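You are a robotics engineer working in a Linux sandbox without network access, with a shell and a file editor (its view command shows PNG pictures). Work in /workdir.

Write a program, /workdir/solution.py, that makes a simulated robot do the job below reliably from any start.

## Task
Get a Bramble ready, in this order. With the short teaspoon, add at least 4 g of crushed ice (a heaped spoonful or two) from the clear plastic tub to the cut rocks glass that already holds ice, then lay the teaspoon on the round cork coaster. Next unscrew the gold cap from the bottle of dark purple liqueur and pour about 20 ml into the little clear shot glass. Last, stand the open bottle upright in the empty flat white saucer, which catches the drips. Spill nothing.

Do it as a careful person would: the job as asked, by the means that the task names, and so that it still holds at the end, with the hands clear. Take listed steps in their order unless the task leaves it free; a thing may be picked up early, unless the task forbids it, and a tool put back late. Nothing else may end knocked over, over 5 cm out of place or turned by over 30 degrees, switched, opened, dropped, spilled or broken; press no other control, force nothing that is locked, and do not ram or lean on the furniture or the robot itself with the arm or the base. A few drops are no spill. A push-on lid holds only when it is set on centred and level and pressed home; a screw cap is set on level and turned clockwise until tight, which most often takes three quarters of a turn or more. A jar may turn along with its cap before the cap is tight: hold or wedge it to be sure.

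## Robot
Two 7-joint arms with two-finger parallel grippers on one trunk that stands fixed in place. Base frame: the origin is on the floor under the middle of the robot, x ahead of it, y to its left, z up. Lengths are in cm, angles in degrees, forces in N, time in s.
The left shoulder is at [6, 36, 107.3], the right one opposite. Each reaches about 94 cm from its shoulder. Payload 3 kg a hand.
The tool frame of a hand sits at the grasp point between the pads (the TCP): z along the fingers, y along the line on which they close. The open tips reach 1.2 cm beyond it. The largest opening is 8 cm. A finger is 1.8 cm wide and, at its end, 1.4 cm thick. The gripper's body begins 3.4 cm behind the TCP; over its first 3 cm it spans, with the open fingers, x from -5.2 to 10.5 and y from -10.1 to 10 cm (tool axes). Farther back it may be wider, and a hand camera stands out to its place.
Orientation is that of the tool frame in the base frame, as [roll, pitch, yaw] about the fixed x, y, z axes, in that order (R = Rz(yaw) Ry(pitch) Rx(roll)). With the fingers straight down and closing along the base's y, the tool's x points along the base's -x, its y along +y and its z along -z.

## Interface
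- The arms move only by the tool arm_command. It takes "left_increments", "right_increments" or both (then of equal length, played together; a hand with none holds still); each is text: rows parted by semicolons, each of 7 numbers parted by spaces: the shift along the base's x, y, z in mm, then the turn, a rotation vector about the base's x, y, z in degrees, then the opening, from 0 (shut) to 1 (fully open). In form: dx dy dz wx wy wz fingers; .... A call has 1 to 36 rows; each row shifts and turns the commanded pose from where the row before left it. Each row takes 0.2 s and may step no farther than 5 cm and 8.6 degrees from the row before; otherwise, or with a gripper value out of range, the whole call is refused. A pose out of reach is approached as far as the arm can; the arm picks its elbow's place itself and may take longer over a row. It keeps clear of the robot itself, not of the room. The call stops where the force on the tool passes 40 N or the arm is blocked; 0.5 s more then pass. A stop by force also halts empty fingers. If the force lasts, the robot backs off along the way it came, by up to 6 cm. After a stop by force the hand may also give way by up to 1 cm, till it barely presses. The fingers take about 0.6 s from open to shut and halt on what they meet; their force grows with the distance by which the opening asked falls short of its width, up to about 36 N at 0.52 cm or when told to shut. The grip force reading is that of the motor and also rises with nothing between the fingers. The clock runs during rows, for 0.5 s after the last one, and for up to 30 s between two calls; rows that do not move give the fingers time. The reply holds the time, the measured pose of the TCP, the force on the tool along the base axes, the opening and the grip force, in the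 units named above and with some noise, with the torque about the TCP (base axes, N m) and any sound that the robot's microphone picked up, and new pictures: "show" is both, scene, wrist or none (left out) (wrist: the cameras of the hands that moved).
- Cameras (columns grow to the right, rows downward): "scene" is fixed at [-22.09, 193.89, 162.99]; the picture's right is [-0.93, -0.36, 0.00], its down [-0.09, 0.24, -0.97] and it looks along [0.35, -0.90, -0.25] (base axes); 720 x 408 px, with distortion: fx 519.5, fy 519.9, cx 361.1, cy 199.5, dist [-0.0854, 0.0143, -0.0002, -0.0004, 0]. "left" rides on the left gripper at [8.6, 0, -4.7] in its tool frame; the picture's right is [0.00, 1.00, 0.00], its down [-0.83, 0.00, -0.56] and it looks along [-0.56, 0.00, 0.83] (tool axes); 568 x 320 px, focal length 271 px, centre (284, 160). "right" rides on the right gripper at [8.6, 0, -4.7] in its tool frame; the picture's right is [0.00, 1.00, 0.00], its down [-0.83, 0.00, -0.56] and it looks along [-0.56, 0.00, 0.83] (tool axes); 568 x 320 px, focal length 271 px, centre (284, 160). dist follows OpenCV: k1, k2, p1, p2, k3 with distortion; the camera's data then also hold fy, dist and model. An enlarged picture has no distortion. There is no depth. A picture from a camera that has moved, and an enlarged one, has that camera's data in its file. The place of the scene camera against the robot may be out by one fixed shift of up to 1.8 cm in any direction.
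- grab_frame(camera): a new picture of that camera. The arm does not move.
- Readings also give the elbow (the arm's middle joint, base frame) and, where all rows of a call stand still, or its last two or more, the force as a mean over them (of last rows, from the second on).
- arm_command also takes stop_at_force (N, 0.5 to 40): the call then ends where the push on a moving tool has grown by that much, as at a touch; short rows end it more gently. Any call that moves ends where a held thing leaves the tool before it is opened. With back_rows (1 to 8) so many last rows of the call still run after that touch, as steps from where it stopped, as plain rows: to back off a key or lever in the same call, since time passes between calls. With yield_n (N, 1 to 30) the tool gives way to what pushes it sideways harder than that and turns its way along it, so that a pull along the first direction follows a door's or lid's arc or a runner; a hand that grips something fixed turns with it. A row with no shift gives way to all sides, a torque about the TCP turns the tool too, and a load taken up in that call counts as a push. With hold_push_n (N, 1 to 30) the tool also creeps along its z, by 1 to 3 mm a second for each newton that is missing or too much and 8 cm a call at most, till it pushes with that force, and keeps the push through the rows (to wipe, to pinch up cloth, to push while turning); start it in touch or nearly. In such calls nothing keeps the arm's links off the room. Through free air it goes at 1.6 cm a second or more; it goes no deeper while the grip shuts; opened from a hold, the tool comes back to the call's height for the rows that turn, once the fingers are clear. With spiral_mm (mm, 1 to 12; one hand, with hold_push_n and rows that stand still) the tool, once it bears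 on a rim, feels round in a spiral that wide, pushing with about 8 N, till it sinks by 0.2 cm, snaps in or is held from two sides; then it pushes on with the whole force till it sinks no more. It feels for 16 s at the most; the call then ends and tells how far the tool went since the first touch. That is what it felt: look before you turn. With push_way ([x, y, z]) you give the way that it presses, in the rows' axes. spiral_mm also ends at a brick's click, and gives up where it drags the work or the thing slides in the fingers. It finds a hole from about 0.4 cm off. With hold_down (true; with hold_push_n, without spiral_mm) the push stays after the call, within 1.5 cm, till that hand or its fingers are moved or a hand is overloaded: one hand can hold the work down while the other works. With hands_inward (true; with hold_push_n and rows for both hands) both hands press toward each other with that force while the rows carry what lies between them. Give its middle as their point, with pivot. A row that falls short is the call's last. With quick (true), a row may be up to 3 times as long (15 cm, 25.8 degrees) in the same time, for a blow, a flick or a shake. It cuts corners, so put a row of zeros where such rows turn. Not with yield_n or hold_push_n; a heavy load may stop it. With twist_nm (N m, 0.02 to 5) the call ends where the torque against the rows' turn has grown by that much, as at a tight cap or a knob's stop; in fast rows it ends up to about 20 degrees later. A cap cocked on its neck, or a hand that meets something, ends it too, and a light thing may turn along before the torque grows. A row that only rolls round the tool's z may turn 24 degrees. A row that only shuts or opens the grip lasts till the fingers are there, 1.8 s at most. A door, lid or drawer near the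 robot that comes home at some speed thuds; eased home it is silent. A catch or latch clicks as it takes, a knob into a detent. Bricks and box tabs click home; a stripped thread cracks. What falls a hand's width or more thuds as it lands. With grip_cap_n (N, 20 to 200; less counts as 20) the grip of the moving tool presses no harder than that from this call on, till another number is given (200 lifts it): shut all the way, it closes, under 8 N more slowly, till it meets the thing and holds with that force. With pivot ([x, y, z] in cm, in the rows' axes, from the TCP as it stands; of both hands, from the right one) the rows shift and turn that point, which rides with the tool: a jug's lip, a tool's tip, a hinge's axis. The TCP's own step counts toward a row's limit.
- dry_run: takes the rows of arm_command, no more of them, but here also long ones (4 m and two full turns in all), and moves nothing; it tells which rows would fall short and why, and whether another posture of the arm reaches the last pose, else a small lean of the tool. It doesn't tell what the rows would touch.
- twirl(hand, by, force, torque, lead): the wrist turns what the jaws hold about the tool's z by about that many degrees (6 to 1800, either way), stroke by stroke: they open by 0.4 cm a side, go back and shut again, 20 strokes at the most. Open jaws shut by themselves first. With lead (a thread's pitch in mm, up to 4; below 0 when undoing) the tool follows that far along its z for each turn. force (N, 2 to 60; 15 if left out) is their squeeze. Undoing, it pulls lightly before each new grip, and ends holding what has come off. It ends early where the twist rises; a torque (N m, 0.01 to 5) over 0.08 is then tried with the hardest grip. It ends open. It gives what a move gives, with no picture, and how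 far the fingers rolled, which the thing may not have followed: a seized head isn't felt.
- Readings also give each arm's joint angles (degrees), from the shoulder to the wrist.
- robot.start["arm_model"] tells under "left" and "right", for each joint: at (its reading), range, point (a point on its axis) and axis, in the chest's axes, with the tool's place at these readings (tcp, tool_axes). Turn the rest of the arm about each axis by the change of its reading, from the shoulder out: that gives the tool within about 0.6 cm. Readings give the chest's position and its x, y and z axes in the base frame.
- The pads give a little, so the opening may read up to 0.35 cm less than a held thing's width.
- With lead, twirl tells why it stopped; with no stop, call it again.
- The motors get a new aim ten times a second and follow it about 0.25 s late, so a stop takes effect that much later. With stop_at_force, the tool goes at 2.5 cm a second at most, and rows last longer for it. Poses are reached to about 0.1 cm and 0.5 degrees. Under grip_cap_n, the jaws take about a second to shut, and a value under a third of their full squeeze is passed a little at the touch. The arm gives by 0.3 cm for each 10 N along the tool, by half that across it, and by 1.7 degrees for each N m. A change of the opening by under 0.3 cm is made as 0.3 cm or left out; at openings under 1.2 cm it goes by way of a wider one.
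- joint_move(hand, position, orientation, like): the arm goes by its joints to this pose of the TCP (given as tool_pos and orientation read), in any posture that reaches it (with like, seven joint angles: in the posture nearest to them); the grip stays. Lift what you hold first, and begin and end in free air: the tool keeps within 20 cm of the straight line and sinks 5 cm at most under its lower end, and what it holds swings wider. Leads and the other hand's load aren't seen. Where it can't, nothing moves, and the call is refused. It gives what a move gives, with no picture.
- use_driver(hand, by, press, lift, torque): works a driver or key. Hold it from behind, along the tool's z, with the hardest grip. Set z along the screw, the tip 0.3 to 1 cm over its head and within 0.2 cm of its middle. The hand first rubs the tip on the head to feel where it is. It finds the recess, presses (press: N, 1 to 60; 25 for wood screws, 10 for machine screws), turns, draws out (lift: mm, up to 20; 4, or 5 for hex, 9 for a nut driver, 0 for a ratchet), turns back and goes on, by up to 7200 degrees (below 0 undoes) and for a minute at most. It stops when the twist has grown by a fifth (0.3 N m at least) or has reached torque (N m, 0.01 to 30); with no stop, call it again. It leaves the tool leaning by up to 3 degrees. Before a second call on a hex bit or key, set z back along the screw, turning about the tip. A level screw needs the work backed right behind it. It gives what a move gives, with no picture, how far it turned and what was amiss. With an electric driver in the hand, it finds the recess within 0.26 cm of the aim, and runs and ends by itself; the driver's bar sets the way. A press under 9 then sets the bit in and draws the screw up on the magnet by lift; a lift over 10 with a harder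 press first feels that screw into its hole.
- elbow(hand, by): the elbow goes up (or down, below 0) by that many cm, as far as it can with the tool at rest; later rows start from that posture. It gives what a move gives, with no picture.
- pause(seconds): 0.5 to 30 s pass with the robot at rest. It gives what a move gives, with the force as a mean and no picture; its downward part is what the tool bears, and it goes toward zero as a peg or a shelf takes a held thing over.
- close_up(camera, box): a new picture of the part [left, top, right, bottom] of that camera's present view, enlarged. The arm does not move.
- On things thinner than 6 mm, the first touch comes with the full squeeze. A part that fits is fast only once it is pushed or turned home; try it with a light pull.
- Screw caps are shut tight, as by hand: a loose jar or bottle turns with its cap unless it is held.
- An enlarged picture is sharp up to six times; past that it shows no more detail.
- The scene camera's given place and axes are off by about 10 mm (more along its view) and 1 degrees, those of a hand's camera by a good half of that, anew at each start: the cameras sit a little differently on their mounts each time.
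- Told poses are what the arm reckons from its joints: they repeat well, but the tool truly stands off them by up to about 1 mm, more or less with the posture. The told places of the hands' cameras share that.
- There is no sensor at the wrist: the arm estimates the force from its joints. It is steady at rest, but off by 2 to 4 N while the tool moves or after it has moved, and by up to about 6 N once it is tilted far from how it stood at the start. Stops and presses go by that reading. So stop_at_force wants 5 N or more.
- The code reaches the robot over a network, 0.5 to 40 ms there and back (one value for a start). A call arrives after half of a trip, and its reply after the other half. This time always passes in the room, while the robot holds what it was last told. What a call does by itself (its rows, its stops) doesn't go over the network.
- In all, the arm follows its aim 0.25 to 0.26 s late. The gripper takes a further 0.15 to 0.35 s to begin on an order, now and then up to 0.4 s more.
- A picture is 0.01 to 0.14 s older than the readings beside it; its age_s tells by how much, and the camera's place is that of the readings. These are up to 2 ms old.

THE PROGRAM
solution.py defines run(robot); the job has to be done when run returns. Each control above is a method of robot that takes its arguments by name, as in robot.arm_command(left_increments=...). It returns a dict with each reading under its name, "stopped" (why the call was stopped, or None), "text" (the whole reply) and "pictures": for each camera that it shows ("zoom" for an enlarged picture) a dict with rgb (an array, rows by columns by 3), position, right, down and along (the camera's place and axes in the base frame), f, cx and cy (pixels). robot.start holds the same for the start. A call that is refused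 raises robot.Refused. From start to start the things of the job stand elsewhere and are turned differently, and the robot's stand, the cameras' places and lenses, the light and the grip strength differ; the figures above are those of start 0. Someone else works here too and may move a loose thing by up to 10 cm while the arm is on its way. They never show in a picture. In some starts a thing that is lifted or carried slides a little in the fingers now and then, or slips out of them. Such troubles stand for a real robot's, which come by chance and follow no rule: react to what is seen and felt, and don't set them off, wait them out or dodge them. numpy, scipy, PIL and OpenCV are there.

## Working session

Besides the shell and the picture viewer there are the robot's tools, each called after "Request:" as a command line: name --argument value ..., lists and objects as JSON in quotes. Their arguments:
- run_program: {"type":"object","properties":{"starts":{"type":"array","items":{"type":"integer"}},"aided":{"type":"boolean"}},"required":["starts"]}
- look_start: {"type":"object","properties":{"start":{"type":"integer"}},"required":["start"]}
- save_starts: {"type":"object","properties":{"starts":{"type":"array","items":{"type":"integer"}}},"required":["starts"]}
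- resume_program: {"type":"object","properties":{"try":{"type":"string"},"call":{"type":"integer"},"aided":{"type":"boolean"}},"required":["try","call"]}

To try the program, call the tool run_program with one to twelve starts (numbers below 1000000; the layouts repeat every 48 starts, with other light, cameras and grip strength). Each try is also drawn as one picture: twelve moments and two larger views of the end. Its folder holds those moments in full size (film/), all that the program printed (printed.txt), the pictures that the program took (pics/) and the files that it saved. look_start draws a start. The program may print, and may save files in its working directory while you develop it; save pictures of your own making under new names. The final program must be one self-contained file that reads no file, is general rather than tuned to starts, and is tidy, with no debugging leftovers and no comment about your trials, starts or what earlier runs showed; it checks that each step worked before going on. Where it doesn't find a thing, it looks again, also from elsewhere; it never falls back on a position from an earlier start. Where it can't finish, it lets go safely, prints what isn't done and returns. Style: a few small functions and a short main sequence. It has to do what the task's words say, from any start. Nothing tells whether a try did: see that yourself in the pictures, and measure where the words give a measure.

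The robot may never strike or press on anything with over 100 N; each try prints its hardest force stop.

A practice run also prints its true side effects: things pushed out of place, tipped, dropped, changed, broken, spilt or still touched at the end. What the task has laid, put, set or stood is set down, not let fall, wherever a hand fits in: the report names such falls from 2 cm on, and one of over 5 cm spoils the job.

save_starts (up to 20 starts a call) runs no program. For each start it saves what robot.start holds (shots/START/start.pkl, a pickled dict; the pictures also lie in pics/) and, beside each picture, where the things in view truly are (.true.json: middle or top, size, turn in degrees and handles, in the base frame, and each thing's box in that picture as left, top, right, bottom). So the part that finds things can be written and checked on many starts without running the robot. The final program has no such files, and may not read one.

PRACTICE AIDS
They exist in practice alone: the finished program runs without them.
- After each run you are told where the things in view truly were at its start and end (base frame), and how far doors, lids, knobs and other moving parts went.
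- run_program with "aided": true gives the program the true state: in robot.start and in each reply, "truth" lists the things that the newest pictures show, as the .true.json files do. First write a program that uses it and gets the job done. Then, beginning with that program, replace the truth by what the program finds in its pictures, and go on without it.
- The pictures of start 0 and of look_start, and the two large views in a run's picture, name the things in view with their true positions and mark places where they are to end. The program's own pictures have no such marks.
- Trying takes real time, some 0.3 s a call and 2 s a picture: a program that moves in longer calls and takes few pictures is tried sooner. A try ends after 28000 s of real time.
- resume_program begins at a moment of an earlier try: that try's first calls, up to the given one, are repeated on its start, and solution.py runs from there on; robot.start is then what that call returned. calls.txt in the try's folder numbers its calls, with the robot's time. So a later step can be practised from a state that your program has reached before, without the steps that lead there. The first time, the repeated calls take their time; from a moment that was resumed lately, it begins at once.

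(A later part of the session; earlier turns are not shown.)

View /workdir/v/a.png

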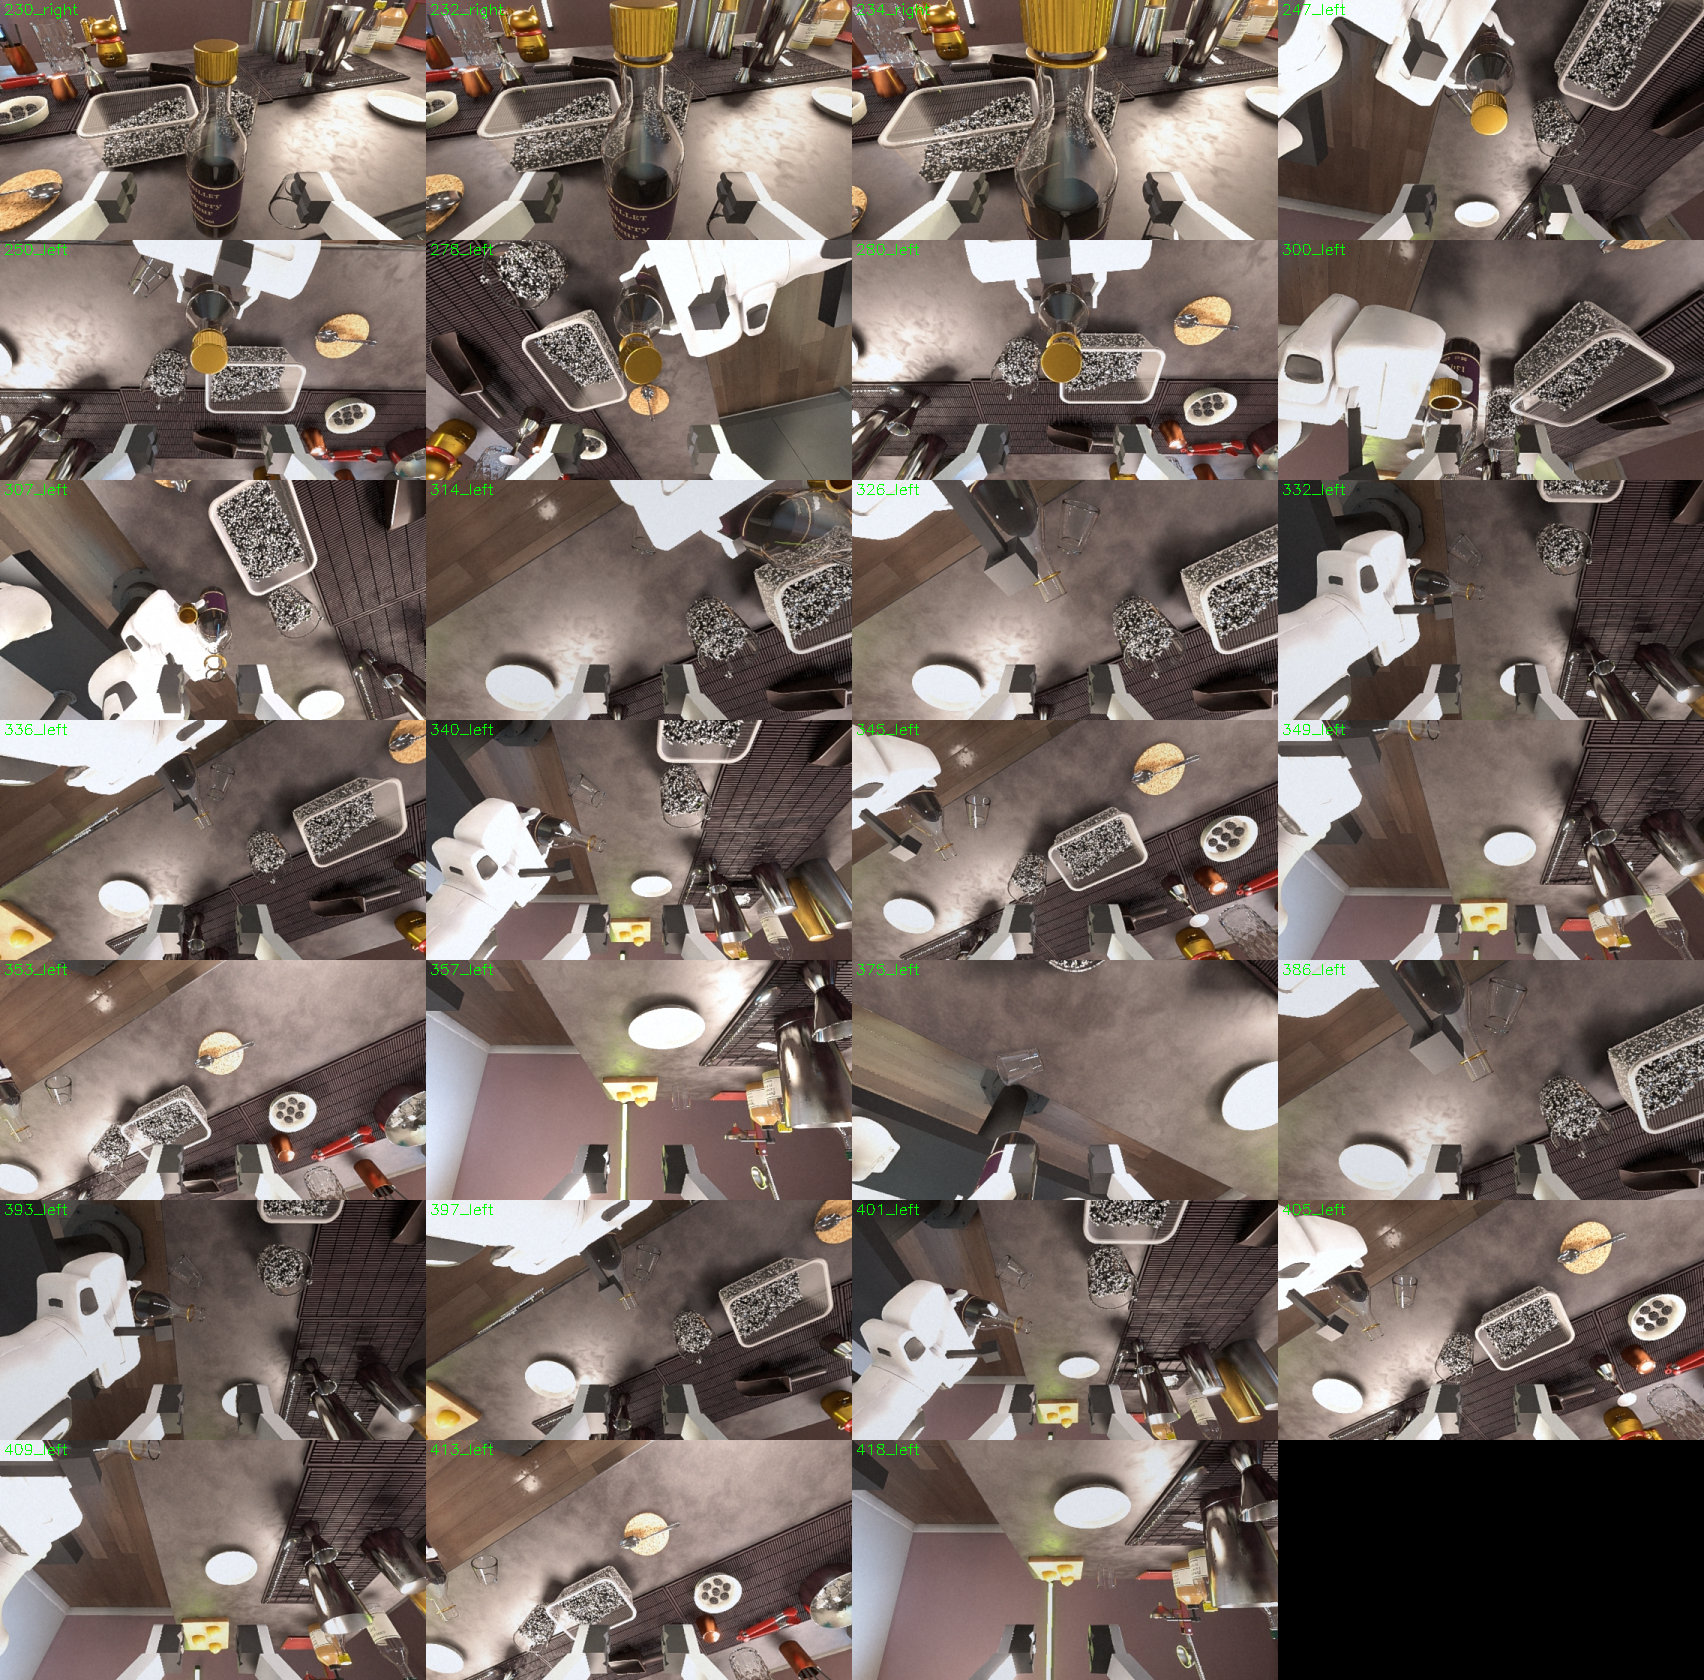

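View /workdir/runs/063_start133/film.png

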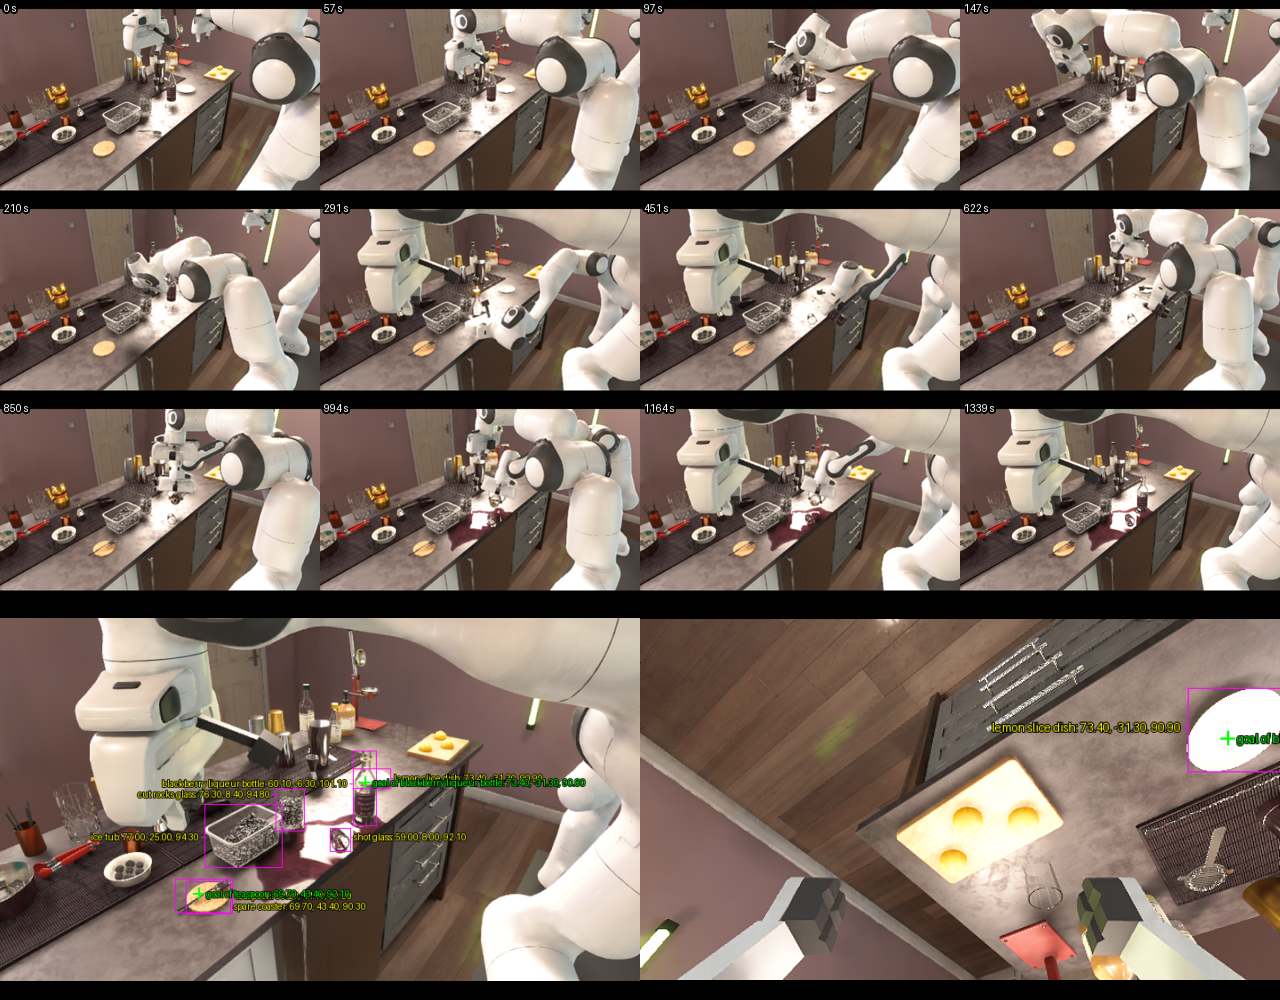

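```bash
cd /workdir; ls; ls runs 2>/dev/null | tail; cmp solution.py final_v5.py && echo same; wc -l dev/p*.py
```

```text
build.sh
build_aided.sh
dev
dev_bak1
dev_bak2
dev_bak3
dev_bak4
dev_bak5
dev_bak6
dev_bak7
dev_bak8
ed.py
exp_head.py
final_v1.py
final_v2.py
final_v3.py
final_v4.py
final_v5.py
fuzz.sh
fuzz2.sh
last.sh
lastpics.py
lay.py
lay2.py
level.py
lv.py
mockall.sh
mont.py
nk.py
pics
plot.py
runs
sh.py
shots
solution.py
st.py
start0
t1.py
t10.py
t11.py
t12.py
t13.py
t14.py
t15.py
t16.py
t17.py
t18.py
t19.py
t2.py
t20.py
t21.py
t22.py
t23.py
t24.py
t25.py
t26.py
t27.py
t28.py
t29.py
t3.py
t30.py
t31.py
t32.py
t33.py
t34.py
t35.py
t36.py
t37.py
t38.py
t39.py
t4.py
t40.py
t41.py
t42.py
t43.py
t44.py
t45.py
t46.py
t47.py
t48.py
t49.py
t5.py
t50.py
t51.py
t52.py
t53.py
t54.py
t55.py
t56.py
t57.py
t58.py
t59.py
t6.py
t60.py
t61.py
t62.py
t63.py
t64.py
t65.py
t66.py
t67.py
t68.py
t69.py
t7.py
t70.py
t71.py
t72.py
t73.py
t74.py
t75.py
t76.py
t77.py
t78.py
t79.py
t8.py
t80.py
t81.py
t82.py
t83.py
t84.py
t85.py
t86.py
t87.py
t88.py
t89.py
t9.py
t90.py
t91.py
t92.py
t93.py
t94.py
t95.py
t96.py
t97.py
v
063_start135
063_start136
063_start137
063_start138
063_start139
063_start140
063_start141
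063_start142
063_start143
063_start144
same
  458 dev/p1_motion.py
   76 dev/p2_camera.py
  224 dev/p2b_vision.py
  145 dev/p2c_looks.py
  634 dev/p3_job.py
 1537 total
```

```bash
cd /workdir; cat dev/p3_job.py
```

```text
# ---------------------------------------------------------------- picking and placing

def unmoved(before, after):
    return apart(before, after) < 1.2 and swing(before[2], after[2]) < 6


def approach(arm, name, ways_to, skip=(), looks=1, gently=False):
    """Follow the best path to a thing through its first poses and look from each, as it may be moved.

    ways_to gives the paths to a place, and their dislike.
    Returns the path's index and the path, fitted to where the thing is now.
    """
    confirmed = False
    for _ in range(5):
        expected = arm.bar.places[name]
        index = (arm.glide if gently else arm.reach)(*ways_to(expected), skip)
        path = ways_to(expected)[0][index]
        for stage in range(looks):
            if stage:
                arm.follow([path[stage]], pace=2.0)
            seen, place = sight(snapshot(arm), name), arm.bar.places[name]
            if not ((seen or confirmed) and unmoved(expected, place)):
                break
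            path = ways_to(place)[0][index]
        else:
            return index, path
        if stage:
            arm.follow(path[stage - 1::-1], pace=2.0)
        confirmed = not seen and apart(find(arm.bar, name), expected) < 1.2
        if not seen and not arm.other.held:
            arm.other.park()
    raise Setback(f"the {name} does not stay in one place")


def close_on(arm, name, widths):
    arm.grip(0.0)
    if not widths[0] < arm.read("width") < widths[1]:
        arm.grip(min(1.0, widths[1] / 8 + 0.2))
        raise Setback(f"the fingers missed the {name}")


def touch_down(arm, pose):
    """Lower the tool to about this pose, feeling for the touch."""
    arm.follow([raised(pose, 1.5)], pace=2.0, stop_at_force=15)
    for force in (5, 8, 12):
        rows = int((arm.pose[0][2] - pose[0][2] + 0.7) / 0.12) + 1
        if not arm.play([(0, 0, -1.2, 0, 0, 0)] * rows, stop_at_force=force) or arm.pose[0][2] < pose[0][2] + 0.35:
            break
    if arm.pose[0][2] > pose[0][2] + 1.0:
        raise Setback(f"something is in the way of the {arm.name} hand")


def set_down(arm, pose, opening):
    """Lower the load till it touches, let go, and draw back slowly, as a light thing may cling to a pad."""
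    arm.check_grip()
    touch_down(arm, pose)
    arm.forget_load()
    arm.grip(opening)
    arm.follow([raised(arm.pose, 1.8)], pace=0.15)


# ---------------------------------------------------------------- the ice

ENOUGH_SPOONFULS = 1.3
HANDLE_END, HANDLE_FLAT = -5.3, 0.3

# Holds on the teaspoon: how far from its middle toward the bowl the fingers press and then close,
# their turn and lean, and a cost.
WORKING_HOLDS = [(HANDLE_END, along, 0, lean, abs(along + 2.3) / 3 + abs(lean - 36) / 40)
                 for along in (-2.3, -1.5, -3.2) for lean in (36, 25)]
SHIFTING_HOLDS = [(press, along, turn, lean, 8 + 2 * (press == along) + abs(lean - 15) / 100)
                  for along in (1.0, -2.3, -3.8) for press in (HANDLE_END, along)
                  for turn in (0, 180) for lean in (-10, 0, 15, 30, 40)]

# A stroke through the ice: the bowl's advance, its height over the ice and its pitch.
STROKE = [(-3.5, 1.1, 40), (-1.5, -1.6, 40), (0, -2.4, 33), (0.6, -1.8, 25), (0.6, 0.6, 20)]
SHALLOWEST_ICE = 4.4

# For emptying the spoon: its advance and height from the middle of the rocks glass's foot, and its share of the pitch.
TIPPING = [(-0.9, 13.5, 0), (-1.0, 11.9, 0.35), (-0.6, 11.7, 1)]


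def way_to_spoon(place, hold):
    """The path for a hold: two poses above the teaspoon, the press on it, and the grasp."""
    press, along, turn, lean, _ = hold
    middle, axes = over(place, 1.4 + abs(lean) / 130), tool_axes(place[2] + turn, lean)
    grasp = middle + along * toward(place[2]), axes
    pressing = middle + press * toward(place[2]) + (press - HANDLE_END) / 10 * UP, axes
    return [raised(grasp, 13), raised(grasp, 5), pressing, grasp]


def hold_costs(arm, places, holds):
    """For each place of the teaspoon, how awkward the easiest of these holds would be."""
    poses = [pose for place, hold in product(places, holds) for pose in way_to_spoon(place, hold)[2:]]
    strains = arm.least_strain(poses, ["teaspoon"]).reshape(len(places), len(holds), 2)
    return (strains.sum(2) + [hold[-1] for hold in holds]).min(1)


def spoon_room(bar, place):
    """How far the teaspoon would be at this place from other things, and from the counter's edge."""
    balls = np.array([(*(over(place) + along * toward(place[2])), 1.5) for along in range(-7, 8, 2)])
    from_edge = min(bar.along_and_depth(end)[1] - 1 for end in balls[[0, -1]])
    return min(gaps(balls, bar.blocks(["teaspoon"])).min(), from_edge)


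def bowl_at(arm, point, heading, pitch, aslant=0):
    """The tool's pose that has the teaspoon's bowl at the point, and tipped forward or so much aslant."""
    return arm.carrying(point, spin(UP, heading) @ spin(toward(90 + aslant), pitch), BOWL)


def spoon_landing(arm, place, height, pitch):
    """The tool's pose that brings the teaspoon to rest at a place, on its bowl first if it is pitched."""
    return bowl_at(arm, over(place, height) + spin(UP, place[2]) @ BOWL, place[2], pitch)


def put_spoon_aside(arm):
    """Lay the teaspoon nearby, where there is room to take its handle for scooping."""
    bar, here = arm.bar, arm.load_place
    places = [(*spot[:2], here[2] + turn) for spot in bar.free_spots(here, 30, 2.5) for turn in range(0, 360, 20)]
    places = [place for place in places if spoon_room(bar, place) > 2]
    detours = [apart(place, here) / 30 + swing(place[2], here[2]) / 400 for place in places]
    dislike = np.add.outer(hold_costs(arm, places, WORKING_HOLDS[:1]) + detours, (0, 2)).ravel()
    poses = [spoon_landing(arm, place, 0, pitch) for place, pitch in product(places, (0, 18))]
    set_down(arm, poses[arm.reach([[raised(pose, 12), pose] for pose in poses], dislike)], 0.35)
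    arm.rise()


def drag_spoon(arm):
    """Draw the teaspoon along the counter under the fingertips, to where it lies more in the open."""
    bar, here = arm.bar, np.array(arm.bar.places["teaspoon"])
    shifts = np.array([distance * toward(way) for distance, way in product((2, 4, 6, 9, 12), range(0, 360, 20))])
    room = np.array([(spoon_room(bar, here + shift / 2), spoon_room(bar, here + shift)) for shift in shifts])
    costs = hold_costs(arm, here + shifts, WORKING_HOLDS[:1] + SHIFTING_HOLDS[2::5]) + np.hypot(*shifts.T[:2]) / 10
    costs = np.where(room.min(1) > -1, costs + 8 * np.maximum(0, (0.3, 1.5) - room).sum(1), np.inf)
    presses = [(along, along, turn, lean, along > 0)
               for along, turn, lean in product((HANDLE_END, BOWL[0]), range(0, 360, 30), (36, 20, 0, -20))]
    options = list(product(np.argsort(costs)[:8], presses))

    def drags(place):
        ways = [(way_to_spoon(place, hold), shifts[best]) for best, hold in options]
        return ([[*way[:3], (way[2][0] + shift, way[2][1])] for way, shift in ways],
                [costs[best] + hold[-1] for best, hold in options])

    arm.grip(0.0)
    index, path = approach(arm, "teaspoon", drags, skip=["teaspoon"], looks=2)
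    touch_down(arm, path[2])
    (position, axes), shift = raised(arm.pose, -0.2), shifts[options[index][0]]
    arm.follow([(position, axes), (position + shift, axes)], pace=0.5, stop_at_force=25)
    arm.follow([raised(arm.pose, 13)], pace=2.0)
    bar.places["teaspoon"] = tuple(bar.places["teaspoon"] + shift)
    find(bar, "teaspoon", arm)


def press_level(arm, path):
    """Press on the teaspoon's handle: a spoon that lies rolled would turn on edge between the pads."""
    place = arm.bar.places["teaspoon"]
    arm.grip(0.0)
    touch_down(arm, path[2])
    arm.follow([raised(arm.pose, 1.5), path[1]], pace=2.0)
    arm.grip(0.35)
    if not (sight(snapshot(arm), "teaspoon") and unmoved(place, arm.bar.places["teaspoon"])):
        raise Setback("the teaspoon has been moved")


def take_spoon(arm):
    """Take the teaspoon by its handle; where the hand has no room for that, first move it elsewhere."""
    holds = WORKING_HOLDS + SHIFTING_HOLDS

    def grasps(place):
        return [way_to_spoon(place, hold) for hold in holds], [hold[-1] for hold in holds]

    for _ in range(4):
        arm.grip(0.35)
        try:
            index, path = approach(arm, "teaspoon", grasps, skip=["teaspoon"], looks=2)
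        except NoWay:
            drag_spoon(arm)
            continue
        press_level(arm, path)
        place = arm.bar.places["teaspoon"]
        above, *_, grasp = way_to_spoon(place, holds[index])
        with suppress(Setback):
            arm.follow([grasp], pace=0.5, stop_at_force=10)
        close_on(arm, "teaspoon", (0.1, 1.3))
        arm.note_load("teaspoon", over(place), spin(UP, place[2]))
        arm.follow([above], pace=2.0)
        if index < len(WORKING_HOLDS):
            return
        put_spoon_aside(arm)
    raise Setback("there is no room to take the teaspoon's handle")


def check_spoon(arm):
    """Hold the empty teaspoon over the bare counter, to see how it sits in the fingers now."""
    arm.check_grip()
    if arm.read("width") < HANDLE_FLAT:
        raise Setback("the teaspoon has turned on edge")
    position, axes = arm.load_pose
    here = position + axes @ BOWL
    options = list(product(arm.bar.free_spots(here, 25, 6), (0, -40, 40)))
    with suppress(Setback):
        arm.glide([[bowl_at(arm, over(spot, 13.5), bearing(axes[:, 0]) + turn, 0)] for spot, turn in options],
                  [apart(spot, here) / 20 + abs(turn) / 100 for spot, turn in options], pace=4.0)
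    refit(arm, [snapshot(arm)], "empty bowl", (1, 0, 0.15), (3.0, 30))


def scoop(arm, sites):
    """Fill the spoon at the best of the sites: points on the ice, in the tub's own axes. Returns that site."""
    options = list(product([site for site in sites if site[2] > SHALLOWEST_ICE - 1], (0, 180), (0, -20, 20), (0, 8)))

    def strokes(tub):
        paths = []
        for site, way, slant, steeper in options:
            point = over(tub) + spin(UP, tub[2]) @ np.maximum(site, (-9, -9, SHALLOWEST_ICE))
            ahead = toward(tub[2] + way + slant)
            stations = ([(over(point - 3.5 * ahead, 18), 10), (over(point - 3.5 * ahead, 13), 40)]
                        + [(point + advance * ahead + up * UP, pitch + steeper) for advance, up, pitch in STROKE]
                        + [(over(point + 0.6 * ahead, 11), 20), (over(point + 0.6 * ahead, 13), 0)])
            paths.append([bowl_at(arm, station, bearing(ahead), pitch) for station, pitch in stations])
        return paths, [-site[2] / 2 + abs(slant) / 100 + steeper / 10 for site, _, slant, steeper in options]

    index, path = approach(arm, "tub", strokes, looks=2)
    arm.follow(path[2:3], pace=2.0, stop_at_force=15)
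    with suppress(Setback):
        arm.follow(path[3:-2], pace=0.5, stop_at_force=15)
    arm.check_grip()
    arm.follow(path[-2:], pace=1.0)
    return options[index][0]


def tip_into_glass(arm):
    """Empty the spoon into the rocks glass; returns what share of a heaped spoonful went in."""
    turns = list(product(range(-240, 241, 30), range(-60, 61, 20), (0, -35, 35), (0, 12)))
    position, axes = arm.load_pose

    def tips(glass):
        halfway, heading = over((position + axes @ BOWL + over(glass)) / 2, 13.5), bearing(axes[:, 0])
        paths = [[bowl_at(arm, halfway, heading + before / 2, 0)] for before, *_ in turns]
        for (path, (before, during, aslant, flatter)), (advance, height, share) in product(zip(paths, turns), TIPPING):
            way = heading + before + during * share
            point = over(glass, height) + advance * toward(way + aslant)
            path.append(bowl_at(arm, point, way, share * (85 - flatter), aslant))
        return paths, np.abs(turns) @ (1 / 900, 1 / 900, 1 / 60, 1 / 50)

    _, path = approach(arm, "rocks glass", tips, gently=True)
    load = spoonfuls(arm)
    arm.follow(path[1:], pace=1.5)
    arm.act("pause", seconds=0.7)
    arm.follow(path[2:0:-1])
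    return np.clip(load - spoonfuls(arm), 0, 1)


def add_ice(bar):
    arm = bar.arm_for("teaspoon", bar.places["tub"])
    if not arm.held:
        arm.other.park()
        bar.ice_sites = ice_sites(arm)
        take_spoon(arm)
    for _ in range(3):
        check_spoon(arm)
        taken = scoop(arm, bar.ice_sites)
        bar.ice_sites = [site - UP * (apart(site, taken) < 2.5) for site in bar.ice_sites]
        bar.spoonfuls += tip_into_glass(arm)
        if bar.spoonfuls > ENOUGH_SPOONFULS:
            return
    raise Setback("the spoon brings up too little ice")


def lay_spoon(bar):
    arm = bar.arm_for("teaspoon", bar.places["tub"])
    if not arm.held:
        take_spoon(arm)
    check_spoon(arm)
    options = list(product(range(0, 360, 20), (0, 9, 18)))

    def landings(coaster):
        poses = [spoon_landing(arm, (*(over(coaster) - 0.6 * toward(heading))[:2], heading), 0.5, pitch)
                 for heading, pitch in options]
        return [[raised(pose, 13), raised(pose, 4), pose] for pose in poses], [pitch / 9 for _, pitch in options]

    _, (above, _, landing) = approach(arm, "coaster", landings, skip=["coaster"], looks=2)
    set_down(arm, landing, 0.35)
    arm.follow([above])
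    if apart(find(bar, "teaspoon", arm), find(bar, "coaster", arm)) > 2.5:
        raise Setback("the teaspoon is not on the coaster")
    arm.park()


# ---------------------------------------------------------------- the liqueur

MEASURE = 20.0
BEFORE_ROBOT = over((51, 0))
LIP = np.array([0.0, 0.0, 22.3])
CAP_GRIP = 1.8
CARRY_HEIGHT = 11.5
STEEPEST_TILT = 100.0


def take_bottle(bar):
    """Take the bottle round its body from the side, unless it is held already; returns the arm that holds it."""
    arm = bar.arm_for("bottle", np.add(bar.places.get("bottle", 0), bar.places["saucer"]) / 2)
    options = list(product(range(0, 360, 15), (9.3, 10.5)))

    def grasps(place):
        return ([[(over(place, height + up) - back * toward(heading), tool_axes(heading, 88))
                  for back, up in ((9.3, 9), (5.3, 6), (2.8, 5), (0.3, 0))] for heading, height in options],
                [(height - 9.3) / 4 for _, height in options])

    if not arm.held:
        arm.other.park()
        arm.grip(1.0)
        index, path = approach(arm, "bottle", grasps, skip=["bottle"], looks=3)
        arm.follow(path[-1:], pace=0.7, stop_at_force=12)
        close_on(arm, "bottle", (5.4, 6.3))
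        arm.note_load("bottle", over(bar.places["bottle"]), spin(UP, options[index][0]))
    return arm


def upright(arm, point, heading):
    return arm.carrying(point, spin(UP, heading))


def carry_bottle(arm, spots, dislike, skip=()):
    """Carry the bottle upright to above the easiest of these spots; returns the tool's pose down there."""
    here, paths, costs = arm.load_place, [], []
    ways = product(zip(spots, dislike), (4.5, 8, CARRY_HEIGHT), range(-160, 161, 20), (0, 0.6))
    for (spot, cost), height, turn, early in ways:
        paths.append([upright(arm, over(here, height), here[2] + early * turn),
                      upright(arm, over(spot, height), here[2] + turn), upright(arm, over(spot, 0.5), here[2] + turn)])
        costs.append(cost + height / 30 + abs(turn) / 400 + early / 3)
    return raised(paths[arm.glide(paths, costs, skip)][2], -0.5)


def carry_bottle_aside(arm, near):
    spots = sorted(arm.bar.free_spots(near, 40, 5), key=lambda spot: apart(spot, near))[:75:3]
    return carry_bottle(arm, spots, np.linspace(0, 1.5, len(spots)))


def lower_bottle(arm, landing):
    """Lower the bottle until it stands; returns how far it has slid down in the fingers."""
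    arm.check_grip()
    with suppress(Setback):
        touch_down(arm, landing)
    return arm.pose[0][2] - landing[0][2]


def release_bottle(arm):
    arm.forget_load()
    arm.grip(1.0)
    position, axes = arm.pose
    ahead = toward(bearing(axes[:, 2]))
    with suppress(Setback):
        arm.follow([(position - back * ahead + up * UP, axes) for back, up in ((2.5, 2), (6, 4), (9, 9))], pace=1.5)


def put_bottle_aside(arm, near):
    lower_bottle(arm, carry_bottle_aside(arm, near))
    release_bottle(arm)


def reach_for_cap(helper):
    """Look at the bottle's top from two sides and bring the open fingers round the cap; returns False if it is off."""
    holder = helper.other
    options = list(product(range(0, 360, 30), (-70, 70)))

    def descents(cap):
        return [[(cap + up * UP, tool_axes(heading + share * turn, 0)) for up, share in ((10, 1), (10, 0), (1.5, 0))]
                for heading, turn in options]

    expected = holder.load_pose[0] + 20.6 * holder.load_pose[1][:, 2]
    helper.grip(0.7)
    index = helper.reach(descents(expected), others=holder.balls()[0, :-len(LOAD_BALLS["bottle"])])
    pictures = [snapshot(helper)]
    helper.follow(descents(expected)[index][1:2])
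    pictures.append(snapshot(helper))
    cap, score = shifted(pictures, "cap", expected, np.eye(3), (1.6, 1.6, 2), 0.2)
    if shifted(pictures, "neck", holder.load_pose[0], np.eye(3), (1.6, 1.6, 1.2), 0.2)[1] > max(score - 0.08, 0.58):
        return False
    if score < CLEARLY:
        raise Setback("the cap is not to be seen")
    holder.note_load("bottle", holder.load_pose[0] + cap - expected, holder.load_pose[1])
    helper.follow(descents(cap)[index][1:2])
    helper.follow(descents(cap)[index][2:], pace=0.5, stop_at_force=10)
    return True


def unscrew(arm):
    """Twirl the cap off its thread. That may hook it on a pad, so let it go on the neck and take it afresh."""
    loose_height = arm.pose[0][2] + 0.7
    with suppress(Setback):
        for _ in range(3):
            arm.act("twirl", hand=arm.name, by=-720, force=30, torque=1.5, lead=-3)
            if 2.5 < arm.read("width") < 3.25:
                arm.grip(0.6)
                arm.follow([raised(arm.pose, loose_height - arm.pose[0][2])], pace=0.5)
                close_on(arm, "cap", (2.5, 3.25))
                arm.follow([raised(arm.pose, 4)], pace=0.6, stop_at_force=12)
                arm.note_load("cap", arm.pose[0] - CAP_GRIP * UP, spin(UP, bearing(arm.pose[1][:, 0])))
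                return
    arm.grip(0.7)
    raise Setback("the cap does not come off")


def uncap(bar):
    """One hand holds the bottle just clear of the counter, and the other unscrews the cap."""
    holder = take_bottle(bar)
    helper, here = holder.other, holder.load_place
    spots = [spot for spot in bar.free_spots(here, 60, 5) if apart(spot, helper.shoulder) < 69]
    spots = spots[::len(spots) // 25 + 1]
    dislike = [apart(spot, here) / 40 + max(0, apart(spot, helper.shoulder) - 63) / 5 for spot in spots]
    if lower_bottle(holder, carry_bottle(holder, [*spots, BEFORE_ROBOT], [*dislike, 5])) > 0.9:
        release_bottle(holder)
        raise Setback("the bottle has slid in the fingers")
    holder.follow([raised(holder.pose, 0.7)], pace=1.5)
    if reach_for_cap(helper):
        unscrew(helper)
        helper.check_grip()


def release_cap(arm, pose):
    """Set the cap down, and shut the fingers just above it to feel whether it has clung to a pad."""
    for _ in range(4):
        set_down(arm, pose, 0.6)
        arm.follow([raised(arm.pose, 1.4)], pace=0.3)
        arm.grip(0.0)
        if arm.read("width") < 1:
            arm.grip(0.6)
            arm.follow([raised(arm.pose, 1.5)], pace=1.0)
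            return
        arm.note_load("cap", *arm.load_pose)
    raise Setback("the cap clings to the fingers")


def put_cap_aside(arm):
    """Put the cap down nearby and well in from the counter's edge, without lifting it higher if that can be done."""
    bar, here = arm.bar, arm.pose[0]
    spots = [spot for spot in bar.free_spots(here, 45, 4) if apart(spot, bar.places["shot glass"]) > 12]
    options = list(product(spots, ((180, 0), (120, 0), (240, 0), (60, 0), (300, 0), (0, 20))))
    poses = [(over(spot, CAP_GRIP + lean / 40), tool_axes(bearing(spot - arm.shoulder) + turn, lean))
             for spot, (turn, lean) in options]
    dislike = [(apart(spot, arm.shoulder) + 3 * apart(spot, here) + lean) / 60 + 8 / bar.along_and_depth(spot)[1]
               for spot, (_, lean) in options]
    try:
        index = arm.glide([[raised(pose, here[2] - pose[0][2]), raised(pose, 3), pose] for pose in poses], dislike)
    except NoWay:
        index = arm.reach([[raised(pose, 12), pose] for pose in poses], dislike)
    release_cap(arm, poses[index])
    find(bar, "cap", arm, looks=1)


def put_cap_away(bar):
    for arm in bar.arms:
        if arm.held == "cap":
            try:
                put_cap_aside(arm)
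            except NoWay:
                arm.park()
                if arm.other.held:
                    carry_bottle_aside(arm.other, bar.places["saucer"])
                raise
            arm.park()


def pouring_pose(arm, glass, way, tilt, lift=0.0):
    """The tool's pose for a way to pour: the neck's heading, the hand's turn from it, and spare height."""
    heading, turn, spare = way
    sine, cosine = np.sin(np.radians(tilt)), np.cos(np.radians(tilt))
    height = max(8.4, 2.4 + 22.3 * cosine + 3 * sine) + spare + lift
    lip = over(glass, height) - toward(heading) * (0.3 + max(0, 60 - tilt) / 5)
    return arm.carrying(lip, spin(toward(heading + 90), tilt) @ spin(UP, heading + turn), LIP)


def plan_pour(holder, glass):
    """A way to pour for which the other hand's camera can see the glass: the way, its path and that view."""
    watcher, centre, here = holder.other, over(glass, 3.5), holder.load_place
    ways = list(product(range(0, 360, 15), range(-45, 46, 15), (0, 1.5)))
    tilts = (0, 9), (30, 5), (60, 1), (75, 0), (STEEPEST_TILT, 0)
    paths = [[upright(holder, over(here, CARRY_HEIGHT), here[2])]
             + [pouring_pose(holder, glass, way, tilt, lift) for tilt, lift in tilts] for way in ways]
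    across = bearing(watcher.shoulder - holder.shoulder)
    dislike = np.array([abs(turn) / 100 + lift / 4 + swing(heading, across) / 250 for heading, turn, lift in ways])
    for plan in holder.straight_way(paths, dislike):
        heading, others = ways[plan[0]][0], holder.balls(plan[1][-3:]).reshape(-1, 4)
        views = [view for view in product((22, 30, 42), range(0, 360, 15), (15, 25, 35)) if swing(view[1], heading) > 50
                 and clear_sight(watcher, view_pose(centre, *view), centre, "shot glass", others[:len(FOREARM)])]
        awkward = [abs(swing(way, heading) - 100) / 100 + distance / 60 + down / 60 for distance, way, down in views]
        look = watcher.plan([[view_pose(centre, *view)] for view in views], awkward, others=others)
        if look:
            return ways[plan[0]], paths[plan[0]], view_pose(centre, *views[look[0]])
    raise Setback("there is no room to pour")


def trickle(holder, watcher, glass, way, tilt):
    """Tilt the bottle on little by little while the level rises, and tilt it back at the measure."""
    bar, first = holder.bar, close_up(watcher, over(glass, 5), 6.5)
    seen, fit = locate([first], "shot glass", glass, (0.9, 0.9))
    brightness, settled, limit = wall_brightness(first, seen), True, STEEPEST_TILT
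    background = 0 if bar.depth_poured else brightness
    while tilt < limit:
        picture, before = close_up(watcher, over(glass, 5), 6.5), millilitres(bar.depth_poured)
        if limit == STEEPEST_TILT and locate([picture], "shot glass", seen, (0.6, 0.6))[1] < 0.6 * fit:
            raise Setback("the shot glass has been moved")
        wall = wall_brightness(picture, seen)
        depth = liquid_depth(background - wall) or bar.depth_poured
        bar.depth_poured = depth if settled else min(depth, bar.depth_poured + 0.8)
        volume, darkened = millilitres(bar.depth_poured), np.mean(brightness - wall > 0.35)
        if settled and volume > MEASURE - 3:
            return
        if darkened > 0.1:
            limit = min(limit, tilt + 2.5)
        gain, lacking = volume - before, MEASURE - volume
        settled, flowing = lacking < max(2, 0.6 * gain), gain > min(1.5, lacking / 4)
        step = -5 if settled else 0 if flowing else 0.2 if darkened > 0.003 else 0.5
        now, then = (pouring_pose(holder, glass, way, angle) for angle in (tilt, tilt + step))
        if holder.play(holder.legs([then], now)):
            raise Setback("the bottle has met something")
        if settled:
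            holder.act("pause", seconds=1.0)
        tilt += step
    raise Setback("the level in the shot glass does not rise")


def pour(bar):
    holder = take_bottle(bar)
    with suppress(Setback):
        find(bar, "shot glass", looks=1)
    watcher, glass = holder.other, bar.places["shot glass"]
    watcher.park()
    way, path, view = plan_pour(holder, glass)
    holder.follow(path[:4] + [pouring_pose(holder, glass, way, 70)], pace=2.0)
    try:
        if apart(find(bar, "shot glass"), glass) > 1.2:
            raise Setback("the shot glass is not under the bottle")
        glass, lip = bar.places["shot glass"], holder.load_pose[0] + holder.load_pose[1] @ LIP
        pictures = [close_up(watcher, lip, 6)]
        watcher.park()
        watcher.reach([[view]])
        pictures.append(close_up(watcher, lip, 6))
        refit(holder, [picture for picture in pictures if picture], "neck", UP, (3.5, 10))
        holder.follow([pouring_pose(holder, glass, way, 74)], pace=1.0)
        trickle(holder, watcher, glass, way, 74)
    finally:
        holder.follow([pouring_pose(holder, glass, way, 70)], pace=2.0)
        watcher.park()
        holder.follow(path[3:0:-1], pace=2.0)


def stand_bottle(bar):
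    holder = take_bottle(bar)
    expected = bar.places["saucer"]
    position, axes = carry_bottle(holder, [expected], [0], skip=["saucer"])
    moved = over(find(bar, "saucer")) - over(expected)
    if np.linalg.norm(moved) > 1.5:
        raise Setback("the saucer has been moved")
    lower_bottle(holder, (position + moved + 0.6 * UP, axes))
    release_bottle(holder)
    if apart(find(bar, "bottle", holder), find(bar, "saucer", holder.other)) > 2.5:
        raise Setback("the bottle is not in the saucer")
    for arm in bar.arms:
        arm.park()


# ---------------------------------------------------------------- the job

STEPS = {
    "looking the counter over": survey,
    "adding the ice": add_ice,
    "laying the teaspoon on the coaster": lay_spoon,
    "unscrewing the cap": uncap,
    "putting the cap down": put_cap_away,
    "pouring the liqueur": pour,
    "standing the bottle in the saucer": stand_bottle,
}


def recover(bar, thoroughly):
    """After a setback: clear the empty hands away, look for what has slipped out, and start afresh with an empty spoon.

    If thoroughly, look for everything, and start afresh with the bottle too.
    """
    lost = [arm.held for arm in bar.arms if arm.lost_load]
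    for arm in bar.arms:
        if arm.held in lost:
            arm.forget_load()
            arm.grip(min(1.0, arm.read("width") / 8 + 0.35))
        if not arm.held:
            arm.park()
    for name in list(bar.places) if thoroughly else lost:
        with suppress(Setback):
            find(bar, name)
    for arm in bar.arms:
        if arm.held == "teaspoon" and (arm.read("width") < HANDLE_FLAT or spoonfuls(arm) < 0.8):
            put_spoon_aside(arm)
        if arm.held == "bottle" and thoroughly:
            put_bottle_aside(arm, BEFORE_ROBOT)
        if not arm.held:
            arm.park()


def persist(bar, step):
    """Try a step a few times, in ever more varied ways; returns whether it was done."""
    for attempt in range(9):
        bar.variety = 0.25 * max(0, attempt - 1)
        try:
            if attempt:
                recover(bar, thoroughly=attempt % 3 == 0)
            step(bar)
            return True
        except (Setback, bar.robot.Refused) as setback:
            print(f"Setback: {setback}.")
    return False


def let_go(bar):
    """Put down whatever the hands hold, and clear them away."""
    for arm in sorted(bar.arms, key=lambda arm: arm.held == "bottle"):
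        with suppress(Setback, bar.robot.Refused):
            if arm.held == "bottle":
                put_bottle_aside(arm, arm.load_place)
            elif arm.held:
                (put_cap_aside if arm.held == "cap" else put_spoon_aside)(arm)
            arm.park()


def run(robot):
    bar = Bar(robot)
    for done, step in enumerate(STEPS.values()):
        if not persist(bar, step):
            let_go(bar)
            print("Not done:", ", ".join(list(STEPS)[done:]) + ".")
            return
    print(f"Done: the ice is in, and {millilitres(bar.depth_poured):.0f} ml are poured.")
```

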